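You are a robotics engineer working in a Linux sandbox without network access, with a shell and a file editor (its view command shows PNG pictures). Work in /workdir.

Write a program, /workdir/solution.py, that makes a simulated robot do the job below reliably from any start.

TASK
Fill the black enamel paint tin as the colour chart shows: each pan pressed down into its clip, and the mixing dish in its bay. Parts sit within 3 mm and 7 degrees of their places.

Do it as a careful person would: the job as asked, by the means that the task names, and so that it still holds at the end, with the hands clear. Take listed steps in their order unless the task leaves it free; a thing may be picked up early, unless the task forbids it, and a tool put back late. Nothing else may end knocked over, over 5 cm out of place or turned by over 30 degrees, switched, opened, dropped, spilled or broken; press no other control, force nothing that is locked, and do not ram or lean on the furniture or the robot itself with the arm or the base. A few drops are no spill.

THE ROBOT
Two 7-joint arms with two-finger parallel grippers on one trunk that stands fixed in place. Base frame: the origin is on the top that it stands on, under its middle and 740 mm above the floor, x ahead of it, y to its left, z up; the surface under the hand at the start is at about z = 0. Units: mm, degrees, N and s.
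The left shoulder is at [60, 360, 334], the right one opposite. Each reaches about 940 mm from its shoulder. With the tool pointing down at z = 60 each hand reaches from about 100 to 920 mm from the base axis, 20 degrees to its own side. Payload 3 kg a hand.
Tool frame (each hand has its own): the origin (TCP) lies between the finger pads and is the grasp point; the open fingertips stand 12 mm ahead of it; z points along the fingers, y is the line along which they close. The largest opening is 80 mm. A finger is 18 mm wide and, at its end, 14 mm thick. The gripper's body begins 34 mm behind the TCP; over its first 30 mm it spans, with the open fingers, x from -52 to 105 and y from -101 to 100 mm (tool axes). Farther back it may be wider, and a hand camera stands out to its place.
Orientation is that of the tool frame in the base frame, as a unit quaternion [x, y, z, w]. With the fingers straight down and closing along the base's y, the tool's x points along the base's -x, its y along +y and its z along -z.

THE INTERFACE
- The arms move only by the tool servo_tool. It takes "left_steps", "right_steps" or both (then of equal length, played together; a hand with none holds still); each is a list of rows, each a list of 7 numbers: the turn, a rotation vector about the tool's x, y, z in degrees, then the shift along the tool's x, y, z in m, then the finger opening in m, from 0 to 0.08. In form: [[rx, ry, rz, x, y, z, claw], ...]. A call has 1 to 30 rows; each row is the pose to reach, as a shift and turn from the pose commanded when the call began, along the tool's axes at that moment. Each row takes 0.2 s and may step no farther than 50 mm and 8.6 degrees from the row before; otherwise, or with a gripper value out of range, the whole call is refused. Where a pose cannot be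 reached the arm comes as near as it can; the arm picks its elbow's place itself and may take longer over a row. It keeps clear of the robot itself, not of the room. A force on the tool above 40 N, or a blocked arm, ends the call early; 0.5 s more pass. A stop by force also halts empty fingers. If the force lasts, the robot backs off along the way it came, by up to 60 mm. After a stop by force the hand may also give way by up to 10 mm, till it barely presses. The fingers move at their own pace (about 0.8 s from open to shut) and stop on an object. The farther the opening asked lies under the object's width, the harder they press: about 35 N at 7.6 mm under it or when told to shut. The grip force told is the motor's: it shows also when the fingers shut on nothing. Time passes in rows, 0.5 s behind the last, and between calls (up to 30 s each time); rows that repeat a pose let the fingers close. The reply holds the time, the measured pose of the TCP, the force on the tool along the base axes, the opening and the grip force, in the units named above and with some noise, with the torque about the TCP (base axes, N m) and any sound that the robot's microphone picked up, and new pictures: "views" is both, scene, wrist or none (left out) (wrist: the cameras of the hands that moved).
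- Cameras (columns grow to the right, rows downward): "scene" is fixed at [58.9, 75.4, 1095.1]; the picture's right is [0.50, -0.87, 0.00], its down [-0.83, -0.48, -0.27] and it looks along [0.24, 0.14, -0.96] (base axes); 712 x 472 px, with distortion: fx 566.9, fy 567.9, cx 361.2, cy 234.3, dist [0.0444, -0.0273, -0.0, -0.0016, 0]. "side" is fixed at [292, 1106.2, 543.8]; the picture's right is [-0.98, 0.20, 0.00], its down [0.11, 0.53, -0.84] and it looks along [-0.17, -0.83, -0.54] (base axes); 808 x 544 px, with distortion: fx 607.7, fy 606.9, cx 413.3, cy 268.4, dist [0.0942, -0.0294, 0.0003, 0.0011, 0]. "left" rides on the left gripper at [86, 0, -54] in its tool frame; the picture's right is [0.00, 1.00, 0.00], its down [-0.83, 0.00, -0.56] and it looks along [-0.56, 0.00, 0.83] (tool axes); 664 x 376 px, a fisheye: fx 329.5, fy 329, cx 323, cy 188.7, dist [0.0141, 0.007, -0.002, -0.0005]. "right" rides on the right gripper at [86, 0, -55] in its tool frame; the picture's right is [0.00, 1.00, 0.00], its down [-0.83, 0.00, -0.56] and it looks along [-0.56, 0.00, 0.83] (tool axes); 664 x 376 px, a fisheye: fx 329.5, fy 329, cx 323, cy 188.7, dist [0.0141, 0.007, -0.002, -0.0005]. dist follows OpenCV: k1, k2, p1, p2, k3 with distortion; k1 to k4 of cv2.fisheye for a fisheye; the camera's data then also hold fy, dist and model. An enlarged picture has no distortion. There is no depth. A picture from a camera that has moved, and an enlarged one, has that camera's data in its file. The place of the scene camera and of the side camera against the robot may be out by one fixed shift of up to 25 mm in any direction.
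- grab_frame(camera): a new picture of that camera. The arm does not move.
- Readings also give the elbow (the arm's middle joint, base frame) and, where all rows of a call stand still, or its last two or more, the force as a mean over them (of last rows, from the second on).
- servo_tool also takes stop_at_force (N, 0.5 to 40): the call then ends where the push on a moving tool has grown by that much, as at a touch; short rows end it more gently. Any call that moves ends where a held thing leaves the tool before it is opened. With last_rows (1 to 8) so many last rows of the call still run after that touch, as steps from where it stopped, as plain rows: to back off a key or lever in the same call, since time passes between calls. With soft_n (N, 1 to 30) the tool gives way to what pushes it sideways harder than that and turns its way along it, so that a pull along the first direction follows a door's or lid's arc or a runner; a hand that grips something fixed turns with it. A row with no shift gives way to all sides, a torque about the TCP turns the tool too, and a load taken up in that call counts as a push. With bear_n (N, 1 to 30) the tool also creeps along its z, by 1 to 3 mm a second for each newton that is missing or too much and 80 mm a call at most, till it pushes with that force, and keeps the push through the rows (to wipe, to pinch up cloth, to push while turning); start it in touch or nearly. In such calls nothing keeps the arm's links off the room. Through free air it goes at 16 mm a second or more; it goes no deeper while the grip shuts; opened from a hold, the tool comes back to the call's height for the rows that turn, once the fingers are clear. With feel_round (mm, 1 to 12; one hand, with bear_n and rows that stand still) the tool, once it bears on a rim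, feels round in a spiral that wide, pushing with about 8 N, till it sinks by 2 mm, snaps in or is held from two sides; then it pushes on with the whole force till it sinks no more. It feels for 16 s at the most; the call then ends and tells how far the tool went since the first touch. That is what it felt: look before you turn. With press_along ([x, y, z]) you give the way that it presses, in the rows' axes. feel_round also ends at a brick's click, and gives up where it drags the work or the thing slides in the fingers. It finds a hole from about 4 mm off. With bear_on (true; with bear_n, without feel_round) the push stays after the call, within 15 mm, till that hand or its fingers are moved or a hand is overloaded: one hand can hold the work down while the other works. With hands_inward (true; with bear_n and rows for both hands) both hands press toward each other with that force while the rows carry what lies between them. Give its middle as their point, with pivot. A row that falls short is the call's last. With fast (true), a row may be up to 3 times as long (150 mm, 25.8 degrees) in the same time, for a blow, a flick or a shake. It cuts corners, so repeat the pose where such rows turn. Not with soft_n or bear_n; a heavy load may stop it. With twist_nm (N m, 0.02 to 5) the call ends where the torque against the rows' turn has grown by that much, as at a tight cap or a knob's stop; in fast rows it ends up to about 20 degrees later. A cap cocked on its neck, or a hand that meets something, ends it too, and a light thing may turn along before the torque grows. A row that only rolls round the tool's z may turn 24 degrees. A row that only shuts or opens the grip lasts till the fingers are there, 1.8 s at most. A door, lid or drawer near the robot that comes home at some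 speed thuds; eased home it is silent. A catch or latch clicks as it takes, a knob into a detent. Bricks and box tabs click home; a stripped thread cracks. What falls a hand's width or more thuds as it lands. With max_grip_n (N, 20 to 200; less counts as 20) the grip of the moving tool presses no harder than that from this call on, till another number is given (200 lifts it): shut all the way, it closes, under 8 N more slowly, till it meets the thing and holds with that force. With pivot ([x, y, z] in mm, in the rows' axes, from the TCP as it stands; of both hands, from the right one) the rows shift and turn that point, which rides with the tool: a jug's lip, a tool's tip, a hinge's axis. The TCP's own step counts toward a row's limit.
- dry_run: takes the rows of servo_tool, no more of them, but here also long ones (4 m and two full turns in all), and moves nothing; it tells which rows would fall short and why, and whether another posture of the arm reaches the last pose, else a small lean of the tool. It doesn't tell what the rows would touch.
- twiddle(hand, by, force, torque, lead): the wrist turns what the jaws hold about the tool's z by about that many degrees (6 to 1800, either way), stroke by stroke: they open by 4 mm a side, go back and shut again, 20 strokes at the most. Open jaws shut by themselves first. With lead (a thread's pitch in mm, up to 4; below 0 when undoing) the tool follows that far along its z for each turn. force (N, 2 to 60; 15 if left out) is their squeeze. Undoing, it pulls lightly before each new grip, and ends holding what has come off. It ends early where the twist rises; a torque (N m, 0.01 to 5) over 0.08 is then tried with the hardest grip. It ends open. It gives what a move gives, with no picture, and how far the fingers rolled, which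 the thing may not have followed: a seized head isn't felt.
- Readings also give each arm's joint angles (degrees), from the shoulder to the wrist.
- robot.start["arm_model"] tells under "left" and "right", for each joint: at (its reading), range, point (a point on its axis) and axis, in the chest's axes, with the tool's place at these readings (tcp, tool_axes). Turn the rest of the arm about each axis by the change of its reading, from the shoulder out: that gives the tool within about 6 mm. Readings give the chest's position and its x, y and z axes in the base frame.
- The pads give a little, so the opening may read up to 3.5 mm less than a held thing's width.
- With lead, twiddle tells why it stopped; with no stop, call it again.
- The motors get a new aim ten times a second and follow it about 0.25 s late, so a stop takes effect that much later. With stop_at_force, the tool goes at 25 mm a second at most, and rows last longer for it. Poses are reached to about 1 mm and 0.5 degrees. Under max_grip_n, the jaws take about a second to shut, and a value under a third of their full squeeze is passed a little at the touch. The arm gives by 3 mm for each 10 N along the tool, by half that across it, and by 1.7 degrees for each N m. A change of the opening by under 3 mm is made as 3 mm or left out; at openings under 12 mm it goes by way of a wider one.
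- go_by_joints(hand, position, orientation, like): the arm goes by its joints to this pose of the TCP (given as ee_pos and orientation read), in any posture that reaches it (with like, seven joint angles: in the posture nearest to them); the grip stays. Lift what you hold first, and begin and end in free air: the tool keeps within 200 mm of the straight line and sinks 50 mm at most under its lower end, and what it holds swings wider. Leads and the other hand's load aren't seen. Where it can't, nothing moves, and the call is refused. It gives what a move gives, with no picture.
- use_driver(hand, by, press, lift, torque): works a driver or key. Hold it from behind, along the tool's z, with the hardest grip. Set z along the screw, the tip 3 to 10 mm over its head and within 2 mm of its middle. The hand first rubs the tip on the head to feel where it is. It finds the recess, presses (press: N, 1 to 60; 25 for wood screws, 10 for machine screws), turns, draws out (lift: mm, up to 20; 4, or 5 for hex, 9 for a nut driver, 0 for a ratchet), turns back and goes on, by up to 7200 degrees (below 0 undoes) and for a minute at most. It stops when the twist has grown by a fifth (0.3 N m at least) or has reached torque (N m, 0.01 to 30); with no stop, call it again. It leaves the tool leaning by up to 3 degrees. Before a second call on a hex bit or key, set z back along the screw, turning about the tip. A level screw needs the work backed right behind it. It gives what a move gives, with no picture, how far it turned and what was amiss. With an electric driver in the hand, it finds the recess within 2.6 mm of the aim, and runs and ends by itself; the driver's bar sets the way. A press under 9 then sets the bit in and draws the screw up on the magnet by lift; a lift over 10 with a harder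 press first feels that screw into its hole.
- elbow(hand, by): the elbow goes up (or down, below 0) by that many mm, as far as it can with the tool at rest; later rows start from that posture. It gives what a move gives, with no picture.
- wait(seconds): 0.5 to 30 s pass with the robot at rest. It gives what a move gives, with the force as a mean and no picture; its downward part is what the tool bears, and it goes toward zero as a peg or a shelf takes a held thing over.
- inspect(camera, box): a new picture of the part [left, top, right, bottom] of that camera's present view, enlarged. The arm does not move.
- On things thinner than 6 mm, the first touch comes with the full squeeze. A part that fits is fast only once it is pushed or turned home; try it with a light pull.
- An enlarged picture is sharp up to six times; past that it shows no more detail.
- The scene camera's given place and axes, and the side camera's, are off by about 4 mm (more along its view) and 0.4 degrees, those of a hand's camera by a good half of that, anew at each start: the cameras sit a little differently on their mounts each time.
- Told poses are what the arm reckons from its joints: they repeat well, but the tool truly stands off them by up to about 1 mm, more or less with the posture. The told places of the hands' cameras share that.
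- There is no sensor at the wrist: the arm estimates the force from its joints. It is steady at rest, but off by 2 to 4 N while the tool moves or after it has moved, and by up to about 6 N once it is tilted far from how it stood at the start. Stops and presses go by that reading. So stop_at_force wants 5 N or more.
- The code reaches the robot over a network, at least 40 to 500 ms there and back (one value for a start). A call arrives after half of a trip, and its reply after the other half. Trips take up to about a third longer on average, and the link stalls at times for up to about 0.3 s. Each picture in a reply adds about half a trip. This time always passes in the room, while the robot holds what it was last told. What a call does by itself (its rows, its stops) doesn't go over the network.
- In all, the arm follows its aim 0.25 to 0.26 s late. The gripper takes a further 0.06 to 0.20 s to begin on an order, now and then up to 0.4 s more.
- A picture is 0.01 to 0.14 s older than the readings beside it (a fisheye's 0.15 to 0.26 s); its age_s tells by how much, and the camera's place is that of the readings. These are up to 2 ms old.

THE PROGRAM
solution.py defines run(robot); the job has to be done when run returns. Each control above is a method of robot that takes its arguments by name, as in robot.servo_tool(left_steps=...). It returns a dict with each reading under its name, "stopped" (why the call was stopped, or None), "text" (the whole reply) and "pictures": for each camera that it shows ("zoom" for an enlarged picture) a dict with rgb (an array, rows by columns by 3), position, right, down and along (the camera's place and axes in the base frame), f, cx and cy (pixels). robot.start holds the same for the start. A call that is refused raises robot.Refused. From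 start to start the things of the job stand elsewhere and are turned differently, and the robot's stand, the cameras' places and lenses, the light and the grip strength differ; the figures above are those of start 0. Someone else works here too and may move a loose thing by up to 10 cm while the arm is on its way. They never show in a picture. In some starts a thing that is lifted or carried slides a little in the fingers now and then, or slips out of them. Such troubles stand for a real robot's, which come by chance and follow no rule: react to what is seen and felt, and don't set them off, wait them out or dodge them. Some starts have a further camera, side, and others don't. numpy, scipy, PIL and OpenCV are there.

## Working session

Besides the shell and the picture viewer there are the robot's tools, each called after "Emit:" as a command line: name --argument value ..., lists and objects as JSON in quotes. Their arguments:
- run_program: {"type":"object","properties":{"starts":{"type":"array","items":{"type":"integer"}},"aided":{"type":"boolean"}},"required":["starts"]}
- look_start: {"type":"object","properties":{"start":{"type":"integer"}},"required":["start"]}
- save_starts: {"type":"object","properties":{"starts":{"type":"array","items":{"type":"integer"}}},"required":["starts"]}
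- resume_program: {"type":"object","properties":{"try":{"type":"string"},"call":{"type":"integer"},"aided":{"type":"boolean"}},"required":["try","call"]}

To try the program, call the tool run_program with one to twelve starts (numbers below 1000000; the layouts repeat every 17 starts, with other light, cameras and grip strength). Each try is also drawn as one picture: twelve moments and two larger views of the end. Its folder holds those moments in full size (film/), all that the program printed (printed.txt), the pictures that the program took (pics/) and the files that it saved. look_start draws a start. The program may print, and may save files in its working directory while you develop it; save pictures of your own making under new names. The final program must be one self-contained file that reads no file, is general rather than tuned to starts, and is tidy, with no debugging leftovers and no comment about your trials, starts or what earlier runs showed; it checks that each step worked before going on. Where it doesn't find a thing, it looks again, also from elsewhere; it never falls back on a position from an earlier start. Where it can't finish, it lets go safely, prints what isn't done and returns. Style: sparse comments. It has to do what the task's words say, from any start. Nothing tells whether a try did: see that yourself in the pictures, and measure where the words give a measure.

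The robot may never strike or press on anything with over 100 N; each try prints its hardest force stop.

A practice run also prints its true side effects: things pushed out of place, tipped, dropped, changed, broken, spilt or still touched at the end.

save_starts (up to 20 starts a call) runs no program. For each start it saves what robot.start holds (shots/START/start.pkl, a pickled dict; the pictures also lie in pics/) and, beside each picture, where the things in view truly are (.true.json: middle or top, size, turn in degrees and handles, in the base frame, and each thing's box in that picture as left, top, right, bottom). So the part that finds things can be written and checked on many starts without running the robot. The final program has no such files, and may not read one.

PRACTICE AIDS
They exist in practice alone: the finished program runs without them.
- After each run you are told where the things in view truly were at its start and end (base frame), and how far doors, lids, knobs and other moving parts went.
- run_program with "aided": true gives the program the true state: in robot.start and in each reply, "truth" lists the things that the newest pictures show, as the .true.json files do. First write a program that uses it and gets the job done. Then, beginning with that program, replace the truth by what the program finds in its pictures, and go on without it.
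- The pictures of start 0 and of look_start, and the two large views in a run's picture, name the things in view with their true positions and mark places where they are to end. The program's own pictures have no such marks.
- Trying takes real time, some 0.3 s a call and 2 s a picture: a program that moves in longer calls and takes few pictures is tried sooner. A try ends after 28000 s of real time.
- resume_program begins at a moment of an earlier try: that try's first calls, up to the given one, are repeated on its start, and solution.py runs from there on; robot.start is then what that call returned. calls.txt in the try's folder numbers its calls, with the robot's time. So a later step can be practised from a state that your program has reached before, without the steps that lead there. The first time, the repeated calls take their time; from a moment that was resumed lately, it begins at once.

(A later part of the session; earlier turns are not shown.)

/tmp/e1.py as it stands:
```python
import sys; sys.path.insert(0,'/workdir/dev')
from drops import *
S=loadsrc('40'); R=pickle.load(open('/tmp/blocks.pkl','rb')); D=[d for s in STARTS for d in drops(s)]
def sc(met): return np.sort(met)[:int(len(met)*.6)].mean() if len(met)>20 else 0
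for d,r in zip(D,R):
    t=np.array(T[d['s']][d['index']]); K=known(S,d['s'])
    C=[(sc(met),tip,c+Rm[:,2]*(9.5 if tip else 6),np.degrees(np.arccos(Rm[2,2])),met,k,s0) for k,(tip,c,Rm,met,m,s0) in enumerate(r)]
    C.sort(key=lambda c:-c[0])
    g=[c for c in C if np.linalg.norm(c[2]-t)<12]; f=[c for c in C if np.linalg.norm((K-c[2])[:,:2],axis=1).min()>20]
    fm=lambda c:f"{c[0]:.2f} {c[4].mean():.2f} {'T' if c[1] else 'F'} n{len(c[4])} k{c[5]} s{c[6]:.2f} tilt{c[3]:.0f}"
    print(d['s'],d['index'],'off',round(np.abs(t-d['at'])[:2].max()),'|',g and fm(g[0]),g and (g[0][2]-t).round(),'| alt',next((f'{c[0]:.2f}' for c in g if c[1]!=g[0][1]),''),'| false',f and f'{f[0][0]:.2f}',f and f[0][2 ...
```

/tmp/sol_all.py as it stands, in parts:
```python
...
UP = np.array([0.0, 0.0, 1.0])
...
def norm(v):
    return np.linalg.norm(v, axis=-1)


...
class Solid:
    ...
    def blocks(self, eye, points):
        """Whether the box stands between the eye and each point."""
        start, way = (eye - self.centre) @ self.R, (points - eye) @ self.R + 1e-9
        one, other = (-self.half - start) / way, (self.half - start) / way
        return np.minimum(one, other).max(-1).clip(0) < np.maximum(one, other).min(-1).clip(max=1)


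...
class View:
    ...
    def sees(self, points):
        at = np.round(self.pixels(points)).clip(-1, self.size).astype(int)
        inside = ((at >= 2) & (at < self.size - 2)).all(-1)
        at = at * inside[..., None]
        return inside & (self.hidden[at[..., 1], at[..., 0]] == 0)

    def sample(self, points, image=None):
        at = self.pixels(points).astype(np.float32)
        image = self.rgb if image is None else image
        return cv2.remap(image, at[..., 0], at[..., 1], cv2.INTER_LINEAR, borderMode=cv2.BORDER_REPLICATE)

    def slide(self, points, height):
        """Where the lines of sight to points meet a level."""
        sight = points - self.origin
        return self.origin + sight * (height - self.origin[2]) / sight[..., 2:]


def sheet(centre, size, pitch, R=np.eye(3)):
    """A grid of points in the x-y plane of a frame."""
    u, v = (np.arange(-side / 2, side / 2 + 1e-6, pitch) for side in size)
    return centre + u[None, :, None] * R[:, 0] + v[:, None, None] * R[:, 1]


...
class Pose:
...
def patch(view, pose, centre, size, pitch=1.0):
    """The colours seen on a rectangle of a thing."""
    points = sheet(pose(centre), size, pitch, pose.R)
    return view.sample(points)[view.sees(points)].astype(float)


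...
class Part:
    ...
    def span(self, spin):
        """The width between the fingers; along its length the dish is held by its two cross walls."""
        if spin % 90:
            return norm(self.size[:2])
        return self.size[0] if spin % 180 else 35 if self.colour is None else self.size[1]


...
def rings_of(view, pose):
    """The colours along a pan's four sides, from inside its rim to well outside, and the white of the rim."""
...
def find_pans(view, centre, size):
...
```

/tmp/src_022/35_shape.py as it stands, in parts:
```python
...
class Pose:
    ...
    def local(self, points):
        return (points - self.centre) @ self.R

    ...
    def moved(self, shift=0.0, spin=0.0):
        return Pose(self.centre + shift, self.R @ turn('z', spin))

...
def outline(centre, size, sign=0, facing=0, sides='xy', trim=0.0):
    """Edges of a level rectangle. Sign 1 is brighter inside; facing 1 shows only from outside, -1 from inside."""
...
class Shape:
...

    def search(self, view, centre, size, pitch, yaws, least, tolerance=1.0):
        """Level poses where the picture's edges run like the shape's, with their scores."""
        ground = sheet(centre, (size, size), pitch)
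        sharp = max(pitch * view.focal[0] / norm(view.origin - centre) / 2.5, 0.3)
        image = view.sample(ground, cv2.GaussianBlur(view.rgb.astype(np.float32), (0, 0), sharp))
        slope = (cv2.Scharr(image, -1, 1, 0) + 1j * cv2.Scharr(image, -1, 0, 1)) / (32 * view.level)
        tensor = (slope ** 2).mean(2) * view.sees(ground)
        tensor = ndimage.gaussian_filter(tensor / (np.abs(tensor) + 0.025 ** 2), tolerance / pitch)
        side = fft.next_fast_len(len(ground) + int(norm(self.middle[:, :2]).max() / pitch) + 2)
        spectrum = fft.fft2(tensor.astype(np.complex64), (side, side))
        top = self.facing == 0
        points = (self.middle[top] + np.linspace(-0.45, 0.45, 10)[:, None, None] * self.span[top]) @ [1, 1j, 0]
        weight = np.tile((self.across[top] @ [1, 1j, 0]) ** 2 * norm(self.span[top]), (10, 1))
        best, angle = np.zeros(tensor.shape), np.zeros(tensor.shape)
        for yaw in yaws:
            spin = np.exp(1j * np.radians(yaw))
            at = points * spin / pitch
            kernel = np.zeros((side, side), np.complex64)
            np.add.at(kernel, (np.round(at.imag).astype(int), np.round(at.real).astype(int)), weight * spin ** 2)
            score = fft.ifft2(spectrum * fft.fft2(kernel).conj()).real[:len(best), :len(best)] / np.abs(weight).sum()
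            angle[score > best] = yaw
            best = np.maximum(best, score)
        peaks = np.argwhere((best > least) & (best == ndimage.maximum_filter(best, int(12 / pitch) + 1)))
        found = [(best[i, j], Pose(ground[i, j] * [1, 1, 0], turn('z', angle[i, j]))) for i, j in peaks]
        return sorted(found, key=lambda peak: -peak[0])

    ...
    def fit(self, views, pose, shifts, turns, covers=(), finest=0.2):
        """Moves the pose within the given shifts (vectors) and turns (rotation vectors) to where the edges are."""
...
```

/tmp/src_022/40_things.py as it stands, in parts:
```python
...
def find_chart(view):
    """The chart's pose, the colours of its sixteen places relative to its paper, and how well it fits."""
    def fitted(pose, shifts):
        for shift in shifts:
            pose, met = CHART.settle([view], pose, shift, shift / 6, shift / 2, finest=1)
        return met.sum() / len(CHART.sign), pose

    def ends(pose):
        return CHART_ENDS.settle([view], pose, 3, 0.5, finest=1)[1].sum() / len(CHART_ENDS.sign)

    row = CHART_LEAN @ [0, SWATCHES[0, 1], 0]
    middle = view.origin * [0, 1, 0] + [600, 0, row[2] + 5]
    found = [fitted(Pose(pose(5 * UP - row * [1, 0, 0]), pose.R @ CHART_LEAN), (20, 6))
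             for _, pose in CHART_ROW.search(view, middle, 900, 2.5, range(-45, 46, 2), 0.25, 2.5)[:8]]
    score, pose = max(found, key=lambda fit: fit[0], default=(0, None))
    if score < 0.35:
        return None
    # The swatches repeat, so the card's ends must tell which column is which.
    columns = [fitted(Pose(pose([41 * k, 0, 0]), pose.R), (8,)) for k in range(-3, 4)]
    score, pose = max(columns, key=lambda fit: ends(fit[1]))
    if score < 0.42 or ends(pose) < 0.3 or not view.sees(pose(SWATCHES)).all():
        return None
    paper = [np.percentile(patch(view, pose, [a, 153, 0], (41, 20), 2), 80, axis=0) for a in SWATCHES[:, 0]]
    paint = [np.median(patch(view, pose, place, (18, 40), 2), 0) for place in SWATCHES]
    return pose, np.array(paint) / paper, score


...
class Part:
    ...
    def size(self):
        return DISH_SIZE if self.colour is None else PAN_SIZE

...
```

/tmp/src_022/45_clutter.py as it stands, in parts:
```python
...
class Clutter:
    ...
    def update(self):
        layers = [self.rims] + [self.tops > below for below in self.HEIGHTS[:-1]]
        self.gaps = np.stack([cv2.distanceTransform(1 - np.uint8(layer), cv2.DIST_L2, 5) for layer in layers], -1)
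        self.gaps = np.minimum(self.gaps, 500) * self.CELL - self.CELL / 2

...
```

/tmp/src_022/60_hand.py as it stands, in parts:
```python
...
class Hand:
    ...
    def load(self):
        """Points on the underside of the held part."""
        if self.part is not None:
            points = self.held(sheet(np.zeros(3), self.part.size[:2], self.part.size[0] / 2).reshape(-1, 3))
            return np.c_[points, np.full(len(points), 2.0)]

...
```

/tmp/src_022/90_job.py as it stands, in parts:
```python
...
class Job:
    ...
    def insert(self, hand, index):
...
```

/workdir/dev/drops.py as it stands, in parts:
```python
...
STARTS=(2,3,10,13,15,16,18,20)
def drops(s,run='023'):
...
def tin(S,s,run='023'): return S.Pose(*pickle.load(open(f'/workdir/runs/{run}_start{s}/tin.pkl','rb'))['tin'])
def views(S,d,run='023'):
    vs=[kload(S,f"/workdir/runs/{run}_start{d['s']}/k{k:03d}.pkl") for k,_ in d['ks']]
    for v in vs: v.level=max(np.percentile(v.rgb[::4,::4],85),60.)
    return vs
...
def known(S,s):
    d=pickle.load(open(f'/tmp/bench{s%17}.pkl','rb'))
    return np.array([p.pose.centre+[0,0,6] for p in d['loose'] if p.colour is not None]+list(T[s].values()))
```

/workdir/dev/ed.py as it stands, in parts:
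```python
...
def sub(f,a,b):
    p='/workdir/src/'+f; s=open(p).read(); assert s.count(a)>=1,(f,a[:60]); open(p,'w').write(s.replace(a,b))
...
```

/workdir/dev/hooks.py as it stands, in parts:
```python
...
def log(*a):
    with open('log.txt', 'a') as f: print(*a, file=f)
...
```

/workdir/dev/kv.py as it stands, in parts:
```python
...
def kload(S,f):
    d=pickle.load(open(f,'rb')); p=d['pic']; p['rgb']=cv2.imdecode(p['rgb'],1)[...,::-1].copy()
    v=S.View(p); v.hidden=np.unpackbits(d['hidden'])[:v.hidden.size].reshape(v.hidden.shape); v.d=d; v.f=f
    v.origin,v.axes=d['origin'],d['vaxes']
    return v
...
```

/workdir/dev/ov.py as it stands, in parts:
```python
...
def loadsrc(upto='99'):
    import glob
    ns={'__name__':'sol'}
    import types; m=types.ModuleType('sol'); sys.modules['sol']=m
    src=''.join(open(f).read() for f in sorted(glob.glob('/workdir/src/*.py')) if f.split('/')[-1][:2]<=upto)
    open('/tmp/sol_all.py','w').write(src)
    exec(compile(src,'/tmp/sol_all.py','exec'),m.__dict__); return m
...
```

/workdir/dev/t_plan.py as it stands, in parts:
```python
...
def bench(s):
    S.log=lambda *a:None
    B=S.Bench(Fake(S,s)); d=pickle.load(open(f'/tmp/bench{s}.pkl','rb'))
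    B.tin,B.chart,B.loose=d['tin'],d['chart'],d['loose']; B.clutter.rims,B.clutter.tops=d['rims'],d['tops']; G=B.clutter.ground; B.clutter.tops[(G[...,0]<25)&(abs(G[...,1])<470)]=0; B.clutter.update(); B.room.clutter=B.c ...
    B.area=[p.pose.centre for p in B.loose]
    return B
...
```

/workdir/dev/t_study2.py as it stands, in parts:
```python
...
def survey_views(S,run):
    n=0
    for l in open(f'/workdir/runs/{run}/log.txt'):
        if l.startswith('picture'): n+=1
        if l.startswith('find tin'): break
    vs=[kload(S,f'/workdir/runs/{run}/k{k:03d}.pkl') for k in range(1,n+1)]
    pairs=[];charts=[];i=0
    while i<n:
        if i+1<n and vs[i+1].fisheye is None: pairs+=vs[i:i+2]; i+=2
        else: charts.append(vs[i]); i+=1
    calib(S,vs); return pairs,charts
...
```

```bash
cd /workdir && python3 - <<'E'
import sys; sys.path.insert(0,'dev')
from ed import *
sub('35_shape.py','''    def search(self, view, centre, size, pitch, yaws, least, tolerance=1.0):
        """Level poses where the picture's edges run like the shape's, with their scores."""
        ground = sheet(centre, (size, size), pitch)
        sharp = max(pitch * view.focal[0] / norm(view.origin - centre) / 2.5, 0.3)
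        image = view.sample(ground, cv2.GaussianBlur(view.rgb.astype(np.float32), (0, 0), sharp))
        slope = (cv2.Scharr(image, -1, 1, 0) + 1j * cv2.Scharr(image, -1, 0, 1)) / (32 * view.level)
        tensor = (slope ** 2).mean(2) * view.sees(ground)
        tensor = ndimage.gaussian_filter(tensor / (np.abs(tensor) + 0.025 ** 2), tolerance / pitch)
''','''    def search(self, views, centre, size, pitch, yaws, least, tolerance=1.0):
        """Level poses where the pictures' edges run like the shape's, with their scores."""
        ground, tensor = sheet(centre, (size, size), pitch), 0
        for view in views:
            sharp = max(pitch * view.focal[0] / norm(view.origin - centre) / 2.5, 0.3)
            image = view.sample(ground, cv2.GaussianBlur(view.rgb.astype(np.float32), (0, 0), sharp))
            slope = (cv2.Scharr(image, -1, 1, 0) + 1j * cv2.Scharr(image, -1, 0, 1)) / (32 * view.level)
            square = (slope ** 2).mean(2) * view.sees(ground)
            tensor = tensor + square / (np.abs(square) + 0.025 ** 2) / len(views)
        tensor = ndimage.gaussian_filter(tensor, tolerance / pitch)
''')
sub('40_things.py','.search(view, ','.search([view], ')
E
cat > dev/t_block.py <<'E'
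import sys,time; sys.path.insert(0,'/workdir/dev')
from drops import *
from multiprocessing import Pool
cv2.setNumThreads(1)
S=loadsrc('40')
globals().update({k:getattr(S,k) for k in 'Shape outline Pose UP norm turn yaw_of sheet patch'.split()})
def block(size):
    sh=Shape(outline([0,0,size[2]],np.array(size)-0.25,trim=1)+outline([0,0,0],np.array(size)-0.25,facing=1,trim=1),10); sh.size=np.array(size); return sh
FLAT,TIP=block((19.,30,12)),block((12.,30,19))
def floor(tin,c):
    u,v,_=tin.local(c)
    return 0 if abs(u)>125 or not -55<v<180 else 13 if v>60 else 8 if u<60 else 6.3
def job(d):
    t=time.time(); vs=views(S,d)[:-1]; tn=tin(S,d['s']); C=[]
    for sh in (FLAT,TIP):
        for z in range(0,22,4):
            C+=[(sc,sh,p.moved(z*UP)) for sc,p in sh.search(vs,d['at']*[1,1,0]+(z+sh.size[2])*UP,280,1.0,range(0,180,6),0.2) if z>floor(tn,p.centre)-1.5]
    C.sort(key=lambda c:-c[0]); U=[]
    for c in C:
        if not any(c[1] is u[1] and norm((c[2].centre-u[2].centre)[:2])<5 for u in U): U.append(c)
    t1=time.time()-t; R=[]
    for sc,sh,pose in U[:24]:
        for sp,tl,fin in ((3,18,1.3),(1.5,7,0.3)):
            pose,met=sh.fit(vs,pose,sp*np.eye(3),[pose.R[:,0]*tl,pose.R[:,1]*tl,UP*tl/3],finest=fin)
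        R.append((sh is TIP,pose.centre,pose.R,met,0,sc))
    return R,t1,time.time()-t
if __name__=='__main__':
    D=[d for s in STARTS for d in drops(s)]
    with Pool(2) as P: R=P.map(job,D,1)
    print(np.mean([r[1:] for r in R],0)); pickle.dump([r[0] for r in R],open('/tmp/blocks.pkl','wb'))
E
time python3 dev/t_block.py; python3 /tmp/e1.py
```

```text
[1.54905281 5.48411575]
2 4 off 11 | 0.47 0.58 T n34 k0 s0.66 tilt4 [ 1. -1. -2.] | alt 0.26 | false 0.52 [492. 237.  21.]
2 6 off 41 | 0.46 0.57 F n37 k2 s0.61 tilt6 [ 3.  0. -1.] | alt  | false 0.46 [300. 201.  30.]
2 5 off 5 | 0.76 0.81 F n43 k0 s0.87 tilt3 [-1. -0.  0.] | alt 0.37 | false 0.45 [221.  43.  16.]
2 7 off 31 | 0.56 0.66 T n33 k0 s0.65 tilt2 [ 1. -1. -0.] | alt 0.27 | false 0.47 [300. 161.  32.]
2 2 off 78 | 0.59 0.69 F n40 k0 s0.68 tilt12 [-0. -2. -1.] | alt  | false 0.44 [305. 160.  29.]
2 8 off 24 | 0.69 0.75 F n39 k0 s0.84 tilt2 [-0. -1.  1.] | alt  | false 0.53 [296. 245.   9.]
3 14 off 90 | 0.35 0.47 F n45 k0 s0.50 tilt17 [-2.  4.  1.] | alt  | false 0.58 [283.  86.   9.]
3 6 off 14 | 0.31 0.44 F n39 k1 s0.48 tilt18 [-0.  0.  2.] | alt 0.26 | false 0.53 [328.  96.  11.]
3 11 off 16 | 0.64 0.74 F n42 k0 s0.82 tilt10 [-1.  1.  1.] | alt 0.27 | false 0.13 [268. 470.   6.]
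3 1 off 97 | 0.61 0.70 F n40 k0 s0.82 tilt11 [2. 1. 1.] | alt 0.32 | false 0.29 [218. -10.  15.]
3 3 off 102 | 0.40 0.55 F n43 k0 s0.51 tilt24 [ 1.  1. -7.] | alt  | false 0.51 [325.  97.  13.]
10 6 off 5 | 0.51 0.62 F n42 k0 s0.70 tilt4 [-0. -1. -2.] | alt  | false 0.34 [284. 358.  29.]
10 13 off 27 | 0.60 0.68 F n42 k1 s0.65 tilt2 [-0. -0. -3.] | alt  | false 0.48 [535. 310.  22.]
10 12 off 9 | 0.66 0.74 F n42 k0 s0.76 tilt7 [ 1. -1. -1.] | alt  | false 0.43 [385. -56.  11.]
10 5 off 14 | 0.45 0.56 T n32 k2 s0.50 tilt10 [ 1. -1. -1.] | alt  | false 0.36 [284. 349.  24.]
13 12 off 5 | 0.46 0.60 F n39 k0 s0.65 tilt9 [-1.  2. -1.] | alt  | false 0.41 [305. 256.   8.]
13 4 off 33 | 0.43 0.52 T n30 k2 s0.61 tilt10 [ 1.  0. -0.] | alt 0.21 | false 0.31 [230. 227.  19.]
13 5 off 6 | 0.68 0.75 F n41 k0 s0.87 tilt1 [-1.  1.  0.] | alt 0.33 | false 0.34 [ 388. -126.   30.]
13 2 off 21 | 0.41 0.52 F n43 k3 s0.53 tilt9 [-1.  0. -2.] | alt  | false 0.31 [224.  59.  13.]
13 13 off 3 | 0.51 0.61 F n42 k0 s0.74 tilt2 [ 0.  1. -3.] | alt  | false 0.39 [333. 248.  14.]
13 7 off 4 | 0.61 0.69 F n41 k0 s0.84 tilt4 [-2.  0.  1.] | alt 0.41 | false 0.19 [306. 502.  11.]
15 13 off 18 | 0.43 0.56 T n36 k0 s0.51 tilt1 [-1. -1. -1.] | alt 0.20 | false 0.45 [320. 239.  11.]
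15 9 off 0 | 0.50 0.63 F n45 k0 s0.73 tilt7 [ 0.  1. -1.] | alt 0.32 | false 0.33 [530. 161.  23.]
15 1 off 6 | 0.64 0.73 F n27 k0 s0.84 tilt11 [ 1.  3. -2.] | alt  | false 0.53 [265. 286.  16.]
15 3 off 65 | 0.43 0.55 F n43 k1 s0.59 tilt19 [-0. -1. -3.] | alt 0.26 | false 0.53 [342. 232.   9.]
15 6 off 65 | 0.59 0.68 F n40 k2 s0.65 tilt14 [ 0. -0. -1.] | alt  | false 0.45 [304. 188.   8.]
15 7 off 6 | 0.60 0.70 F n40 k1 s0.79 tilt9 [-0. -1.  1.] | alt 0.19 | false 0.42 [225. -17.   8.]
16 8 off 1 | 0.49 0.59 F n39 k0 s0.61 tilt4 [-1. -2. -2.] | alt  | false 0.46 [391. 145.  11.]
16 14 off 10 | 0.47 0.57 F n36 k0 s0.61 tilt26 [-1. -0. -2.] | alt 0.37 | false 0.44 [256. 103.  16.]
16 2 off 5 | 0.60 0.70 F n43 k0 s0.81 tilt7 [ 1. -1.  1.] | alt 0.38 | false 0.49 [367. -73.  12.]
16 6 off 7 | 0.50 0.58 F n40 k0 s0.67 tilt8 [-0.  0. -1.] | alt 0.27 | false 0.32 [540. 282.  25.]
16 3 off 9 | 0.52 0.61 F n43 k3 s0.64 tilt2 [-0. -1. -1.] | alt  | false 0.42 [474.  61.  13.]
16 11 off 5 | 0.62 0.71 F n45 k0 s0.81 tilt7 [-0. -1. -0.] | alt 0.34 | false 0.16 [238. 473.  10.]
18 2 off 4 | 0.60 0.69 F n40 k0 s0.66 tilt9 [ 2.  2. -2.] | alt  | false 0.45 [284. 158.  10.]
18 11 off 37 | 0.52 0.63 F n39 k0 s0.74 tilt6 [-0.  1. -4.] | alt  | false 0.46 [509. 138.   9.]
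18 4 off 27 | 0.69 0.75 T n32 k1 s0.80 tilt3 [-0.  0. -2.] | alt 0.38 | false 0.37 [ 380. -142.   25.]
18 6 off 6 | 0.53 0.62 F n42 k0 s0.76 tilt2 [-1.  2. -2.] | alt  | false 0.44 [509. 150.   5.]
18 3 off 79 | 0.29 0.44 F n43 k9 s0.40 tilt12 [1. 3. 9.] | alt  | false 0.45 [334. 183.   7.]
18 7 off 51 | 0.64 0.72 F n42 k2 s0.76 tilt4 [-2. -0. -1.] | alt 0.21 | false 0.18 [272. 498.   5.]
20 6 off 78 | 0.40 0.53 F n38 k1 s0.53 tilt14 [ 0. -0. -1.] | alt  | false 0.36 [216. 100.  20.]
20 1 off 135 | 0.55 0.62 F n41 k1 s0.51 tilt3 [ 1. -0. -1.] | alt  | false 0.40 [242.  -5.  22.]
20 11 off 36 | 0.74 0.79 T n34 k1 s0.82 tilt1 [ 0.  0. -1.] | alt 0.41 | false 0.28 [274. 470.  27.]
20 3 off 2 | 0.51 0.58 F n40 k1 s0.60 tilt23 [ 1. -1. -0.] | alt  | false 0.39 [242.  -6.  22.]
20 14 off 66 | 0.46 0.56 F n40 k2 s0.62 tilt13 [ 0.  0. -2.] | alt  | false 0.36 [229.  -8.  20.]
real	2m2.503s
user	3m53.849s
sys	0m8.395s
/tmp/e1.py:7: RuntimeWarning: invalid value encountered in arccos
  C=[(sc(met),tip,c+Rm[:,2]*(9.5 if tip else 6),np.degrees(np.arccos(Rm[2,2])),met,k,s0) for k,(tip,c,Rm,met,m,s0) in enumerate(r)]
```

```bash
cd /workdir && cat > /tmp/e2.py <<'E'
import sys; sys.path.insert(0,'/workdir/dev')
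from t_block import *
R=pickle.load(open('/tmp/blocks.pkl','rb')); D=[d for s in STARTS for d in drops(s)]
def sc(met): return np.sort(met)[:int(len(met)*.6)].mean() if len(met)>20 else 0
rows=[]; ims={True:[],False:[]}
for d,r in zip(D,R):
    t=np.array(T[d['s']][d['index']]); K=known(S,d['s']); vs=views(S,d)[:-1]; tn=tin(S,d['s']); seen=False
    for k,(tip,c,Rm,met,m,s0) in enumerate(r[:12]):
        sh=TIP if tip else FLAT; p=Pose(c,Rm); mid=p(sh.size[2]/2*UP)
        ev=[]
        for v in vs:
            a=patch(v,p,sh.size[2]*UP,sh.size[:2]-4).sum(1)+30
            if len(a)>100: ev.append(np.abs(np.log(a/np.median(a))).clip(max=.15).mean())
        true=norm(mid-t)<12 and not seen; seen|=true; false=norm((K-mid)[:,:2]).min()>20
        if true or false: rows.append((true,tip,s0,sc(met),np.mean(ev) if ev else 1,mid[2]-sh.size[2]/2-floor(tn,mid),d['s'],d['index'],k,*mid.round()))
A=np.array(rows,float); pickle.dump(A,open('/tmp/feat.pkl','wb'))
t=A[A[:,0]==1]; f=A[A[:,0]==0]; print(len(t),len(f))
print(t[np.argsort(t[:,2]+t[:,3])][:14,1:].round(2)); print('ev',np.sort(t[t[:,1]==0,4]).round(3),np.sort(t[t[:,1]==1,4]).round(3))
f=f[(f[:,5]>-3.5)]; print(f[np.argsort(-f[:,2]-f[:,3])][:30,1:].round(2))
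E
python3 /tmp/e2.py
```

```text
44 308
[[  0.     0.46   0.28   0.06   5.81  18.     3.     3.   337.    56.    18.  ]
 [  0.     0.48   0.31   0.07   8.69   3.     6.     1.   380.   121.    23.  ]
 [  0.     0.5    0.35   0.02   4.82   3.    14.     0.   397.   117.    19.  ]
 [  0.     0.51   0.4    0.04   5.32   3.     3.     0.   281.     3.    19.  ]
 [  0.     0.53   0.4    0.02   2.94  20.     6.     1.   342.    96.    17.  ]
 [  0.     0.53   0.41   0.03   3.32  13.     2.     3.   283.   103.    17.  ]
 [  1.     0.51   0.43   0.04  -1.18  15.    13.     0.   286.   235.    15.  ]
 [  1.     0.5    0.45   0.06   5.12  10.     5.     2.   337.   255.    23.  ]
 [  0.     0.59   0.43   0.04   4.1   15.     3.     1.   473.   184.    18.  ]
 [  1.     0.61   0.43   0.06   0.16  13.     4.     2.   286.    67.    16.  ]
 [  0.     0.51   0.55   0.01  -1.04  20.     1.     1.   221.    22.    11.  ]
 [  0.     0.61   0.46   0.02  -0.86   2.     6.     2.   249.    51.    11.  ]
 [  0.     0.62   0.46   0.02   1.79  20.    14.     2.   309.    64.    16.  ]
 [  0.     0.61   0.47   0.02   1.75  16.    14.     0.   372.   171.    16.  ]]
ev [0.006 0.01  0.015 0.019 0.021 0.021 0.022 0.022 0.023 0.023 0.023 0.024 0.026 0.026 0.027 0.028 0.029 0.029 0.029 0.03  0.031 0.031 0.034 0.034 0.035 0.035 0.035 0.036 0.037 0.04  0.041 0.042 0.045
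 0.046 0.049 0.057 0.066] [0.039 0.051 0.051 0.055 0.058 0.061 0.062]
[[  1.     0.53   0.53   0.12   6.66  15.     1.     9.   265.   286.    16.  ]
 [  0.     0.57   0.44   0.05  14.04   2.     7.     3.   300.   141.    28.  ]
 [  0.     0.54   0.47   0.06  17.78   2.     7.     7.   300.   161.    32.  ]
 [  0.     0.56   0.44   0.05  15.73   2.     6.     4.   301.   138.    30.  ]
 [  0.     0.57   0.43   0.04  14.06   2.     7.     4.   300.   120.    28.  ]
 [  0.     0.49   0.49   0.05   6.22  16.     2.     3.   367.   -73.    12.  ]
 [  0.     0.54   0.44   0.05  14.96   2.     2.     6.   305.   160.    29.  ]
 [  1.     0.51   0.45   0.12   0.59   2.     5.     4.   221.    43.    16.  ]
 [  0.     0.53   0.44   0.06  14.96   2.     7.    10.   254.   159.    29.  ]
 [  0.     0.54   0.41   0.05  15.28   2.     2.     5.   305.   140.    29.  ]
 [  1.     0.52   0.43   0.09   0.32   2.     2.     9.   398.    -9.    10.  ]
 [  1.     0.43   0.52   0.05  11.97   2.     4.     2.   492.   237.    21.  ]
 [  0.     0.52   0.43   0.06  14.9    2.     2.    10.   305.   181.    29.  ]
 [  0.     0.52   0.42   0.06  14.63   2.     7.    11.   254.   180.    29.  ]
 [  0.     0.52   0.42   0.06   8.99   2.     6.     9.   251.   221.    23.  ]
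 [  0.     0.56   0.38   0.05  13.89   2.     2.     4.   305.   121.    28.  ]
 [  0.     0.52   0.41   0.05  14.59   2.     6.     8.   301.   119.    29.  ]
 [  0.     0.55   0.38   0.05  13.87   2.     7.     6.   254.   140.    28.  ]
 [  1.     0.52   0.41   0.09   5.86   2.     6.    11.   223.   216.    23.  ]
 [  0.     0.53   0.4    0.06  16.35   2.     7.     9.   299.   222.    30.  ]
 [  0.     0.54   0.39   0.06  14.79   2.     2.     7.   258.   160.    29.  ]
 [  1.     0.5    0.42   0.11   3.52  16.     3.     5.   474.    61.    13.  ]
 [  1.     0.42   0.5    0.04  13.59   2.     8.     5.   492.   244.    23.  ]
 [  0.     0.52   0.4    0.06  16.15  18.    11.     7.   345.   233.    30.  ]
 [  0.     0.49   0.43   0.07   5.18  10.    12.     6.   385.   -56.    11.  ]
 [  0.     0.41   0.51   0.04  -0.53   3.     3.     7.   325.    97.    13.  ]
 [  0.     0.53   0.38   0.06  15.47  18.    11.     5.   346.   213.    29.  ]
 [  1.     0.42   0.49   0.05  15.87   2.     8.     6.   491.   259.    25.  ]
 [  0.     0.45   0.46   0.05  -3.2   16.     8.    11.   391.   145.    11.  ]
 [  1.     0.42   0.48   0.05  13.56   2.     4.     5.   491.   205.    23.  ]]
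```

```bash
cd /workdir && cat > /tmp/e3.py <<'E'
import sys; sys.path.insert(0,'/workdir/dev')
from drops import *
S=loadsrc('40'); UP=S.UP
def pale(v,c,size=330):
    out=[]
    for p in S.find_pans(v,c,size):
        if p.colour.min()>0.6:
            ins=S.patch(v,p.pose,12*UP,(13,24),0.5).sum(1); r,w=S.rings_of(v,p.pose)
            out.append(f'{p.pose.centre.round()} {p.colour.round(2)} sd{ins.std()/ins.mean():.3f} rim-in{(r[1:4].max(0).mean(1)-r[0].mean(1)).round(2)}')
    return out
for run,s,k in [('022',1,68),('022',4,48),('022',5,44),('022',5,54),('022',5,58),('022',6,47),('022',4,50),('022',1,70)]:
    try: v=kload(S,f'/workdir/runs/{run}_start{s}/k{k:03d}.pkl')
    except FileNotFoundError: continue
    for o in pale(v,v.slide(v.origin+v.axes[:,2],10)): print(s,k,o)
for d in drops(18)[5:]:
    for v in views(S,d): print('flip',pale(v,d['at']))
W=[]
for s in range(17):
    d=pickle.load(open(f'/tmp/bench{s}.pkl','rb')); W.append(max((p.colour for p in d['loose'] if p.colour is not None),key=lambda c:c.min()))
print(np.array(W).round(2).T)
E
python3 /tmp/e3.py
```

```text
1 68 [104. -99.   0.] [1.27 1.26 1.27] sd0.012 rim-in[-0.29 -0.17 -0.33 -0.17]
4 48 [ 215. -372.    0.] [1.2  1.19 1.19] sd0.009 rim-in[-0.1  -0.24 -0.15 -0.12]
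4 48 [ 231. -260.    6.] [0.83 0.82 0.81] sd0.025 rim-in[0.15 0.12 0.18 0.14]
5 44 [344. 230.   0.] [1. 1. 1.] sd0.008 rim-in[-0.03 -0.02  0.01  0.01]
5 44 [144. 203.   0.] [0.85 0.84 0.82] sd0.033 rim-in[0.15 0.15 0.1  0.14]
5 54 [104. 479.   0.] [1.16 1.15 1.15] sd0.017 rim-in[-0.28 -0.09 -0.35 -0.  ]
5 58 [410. 313.   0.] [1.28 1.28 1.27] sd0.018 rim-in[-0.26 -0.15 -0.23 -0.25]
6 47 [ 445. -125.    0.] [0.83 0.84 0.82] sd0.050 rim-in[0.14 0.17 0.11 0.17]
6 47 [179.  -2.   0.] [1.26 1.26 1.26] sd0.009 rim-in[-0.19 -0.24 -0.42 -0.09]
4 50 [ 231. -261.    6.] [1.01 1.   0.99] sd0.025 rim-in[ 0.04 -0.15  0.06 -0.25]
flip []
flip ['[383. 619.   0.] [1.33 1.35 1.38] sd0.008 rim-in[-0.53  0.03 -0.41 -0.31]']
flip ['[383. 620.   0.] [1.17 1.18 1.18] sd0.012 rim-in[-0.27 -0.11  0.02 -0.34]']
flip ['[384. 620.   0.] [1.26 1.28 1.31] sd0.012 rim-in[-0.22 -0.3  -0.48 -0.08]']
[[0.81 0.81 0.87 0.86 0.91 0.99 0.79 0.85 0.9  0.87 0.82 0.85 0.95 0.85 0.86 0.8  0.89]
 [0.8  0.78 0.86 0.85 0.86 0.99 0.8  0.83 0.9  0.87 0.81 0.84 0.93 0.84 0.85 0.78 0.87]
 [0.79 0.76 0.83 0.83 0.82 0.99 0.78 0.81 0.89 0.86 0.78 0.82 0.92 0.82 0.83 0.77 0.85]]
```

```bash
cd /workdir && cat > /tmp/e4.py <<'E'
import sys; sys.path.insert(0,'/workdir/dev')
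from drops import *
from multiprocessing import Pool
cv2.setNumThreads(1)
S=loadsrc('40'); UP=S.UP; O=S.PAN_OUTLINE
def contrast(v,pose):
    sides=O.middle[:,None]+np.linspace(-.5,.5,16)[:,None]*O.span[:,None]
    r=np.array([np.median(v.sample(pose(sides+O.across[:,None]*o)).sum(2),1) for o in np.arange(-2.7,1.3,.3)])
    return np.sort(r.max(0)/np.median(S.patch(v,pose,12*UP,(13,24)).sum(1))), np.sort((r-np.minimum.accumulate(r)).max(0)/r[0])
def pale(v,c,size=330): return [(p,contrast(v,p.pose)) for p in S.find_pans(v,c,size) if p.colour.min()>0.62]
def job(run):
    out=[]; s=int(run.split('start')[1]); d=pickle.load(open(f'/tmp/bench{s%17}.pkl','rb')); w=max((p for p in d['loose'] if p.colour is not None),key=lambda p:p.colour.min()).pose.centre
    for k in range(2,36):
        v=kload(S,f'/workdir/runs/{run}/k{k:03d}.pkl')
        if v.fisheye is None and v.sees(w):
            out+=[(s,k,round(p.blur),p.colour.mean(),c[0][1],c[1][1],c[1].mean()) for p,c in pale(v,w,70)]
    return out
if __name__=='__main__':
    for run,s,k in [('022',1,68),('022',4,48),('022',5,44),('022',5,54),('022',5,58),('022',6,47),('022',4,50)]:
        v=kload(S,f'/workdir/runs/{run}_start{s}/k{k:03d}.pkl')
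        for p,c in pale(v,v.slide(v.origin+v.axes[:,2],10)): print(s,k,p.colour.mean().round(2),c[0].round(2),c[1].round(2))
    for v in views(S,drops(18)[5]): print('flip',[(c[0].round(2),c[1].round(2)) for p,c in pale(v,drops(18)[5]['at'])])
    with Pool(2) as P: R=np.array(sum(P.map(job,[f.split('/')[-1] for f in glob.glob('runs/02[123]_start*')]),[]))
    print(len(R)); print(R[np.argsort(R[:,6])][:10].round(2)); print(np.percentile(R[:,3:],[0,10,50,90,100],axis=0).round(2))
E
python3 /tmp/e4.py
```

```text
1 68 1.27 [0.99 1.   1.01 1.02] [0.   0.   0.   0.01]
4 48 1.2 [0.99 1.01 1.01 1.01] [0.   0.   0.01 0.02]
4 48 0.82 [1.15 1.18 1.18 1.23] [0.17 0.18 0.19 0.22]
5 44 1.0 [1.   1.01 1.01 1.01] [0.01 0.01 0.01 0.01]
5 44 0.84 [1.14 1.15 1.16 1.21] [0.13 0.17 0.19 0.21]
5 54 1.16 [0.98 1.   1.   1.03] [0.   0.01 0.01 0.01]
5 58 1.28 [0.97 1.   1.02 1.03] [0.   0.   0.01 0.01]
6 47 0.83 [1.16 1.17 1.21 1.22] [0.15 0.18 0.22 0.23]
6 47 1.26 [0.99 1.   1.01 1.02] [0.01 0.01 0.02 0.02]
4 50 1.0 [1.03 1.05 1.05 1.05] [0.01 0.03 0.04 0.07]
flip []
flip [(array([1.  , 1.  , 1.02, 1.02]), array([0.01, 0.02, 0.03, 0.08]))]
flip [(array([1.  , 1.01, 1.01, 1.01]), array([0.01, 0.02, 0.02, 0.02]))]
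flip [(array([0.99, 1.  , 1.01, 1.02]), array([0.02, 0.02, 0.03, 0.03]))]
57
[[ 16.     2.   540.     0.92   1.1    0.1    0.1 ]
 [ 20.    12.   407.     0.9    1.1    0.09   0.1 ]
 [ 20.    12.   407.     0.9    1.1    0.09   0.1 ]
 [ 16.     4.   472.     0.9    1.11   0.1    0.1 ]
 [ 30.     2.   545.     0.88   1.11   0.1    0.12]
 [ 27.    14.   480.     0.89   1.1    0.12   0.12]
 [ 30.     4.   469.     0.87   1.12   0.13   0.13]
 [ 27.    16.   387.     0.87   1.14   0.13   0.14]
 [ 48.    18.   501.     0.86   1.13   0.15   0.15]
 [ 18.    18.   489.     0.86   1.15   0.15   0.15]]
[[0.78 1.1  0.09 0.1 ]
 [0.8  1.12 0.12 0.13]
 [0.84 1.18 0.19 0.19]
 [0.88 1.23 0.25 0.26]
 [0.92 1.28 0.31 0.31]]
```

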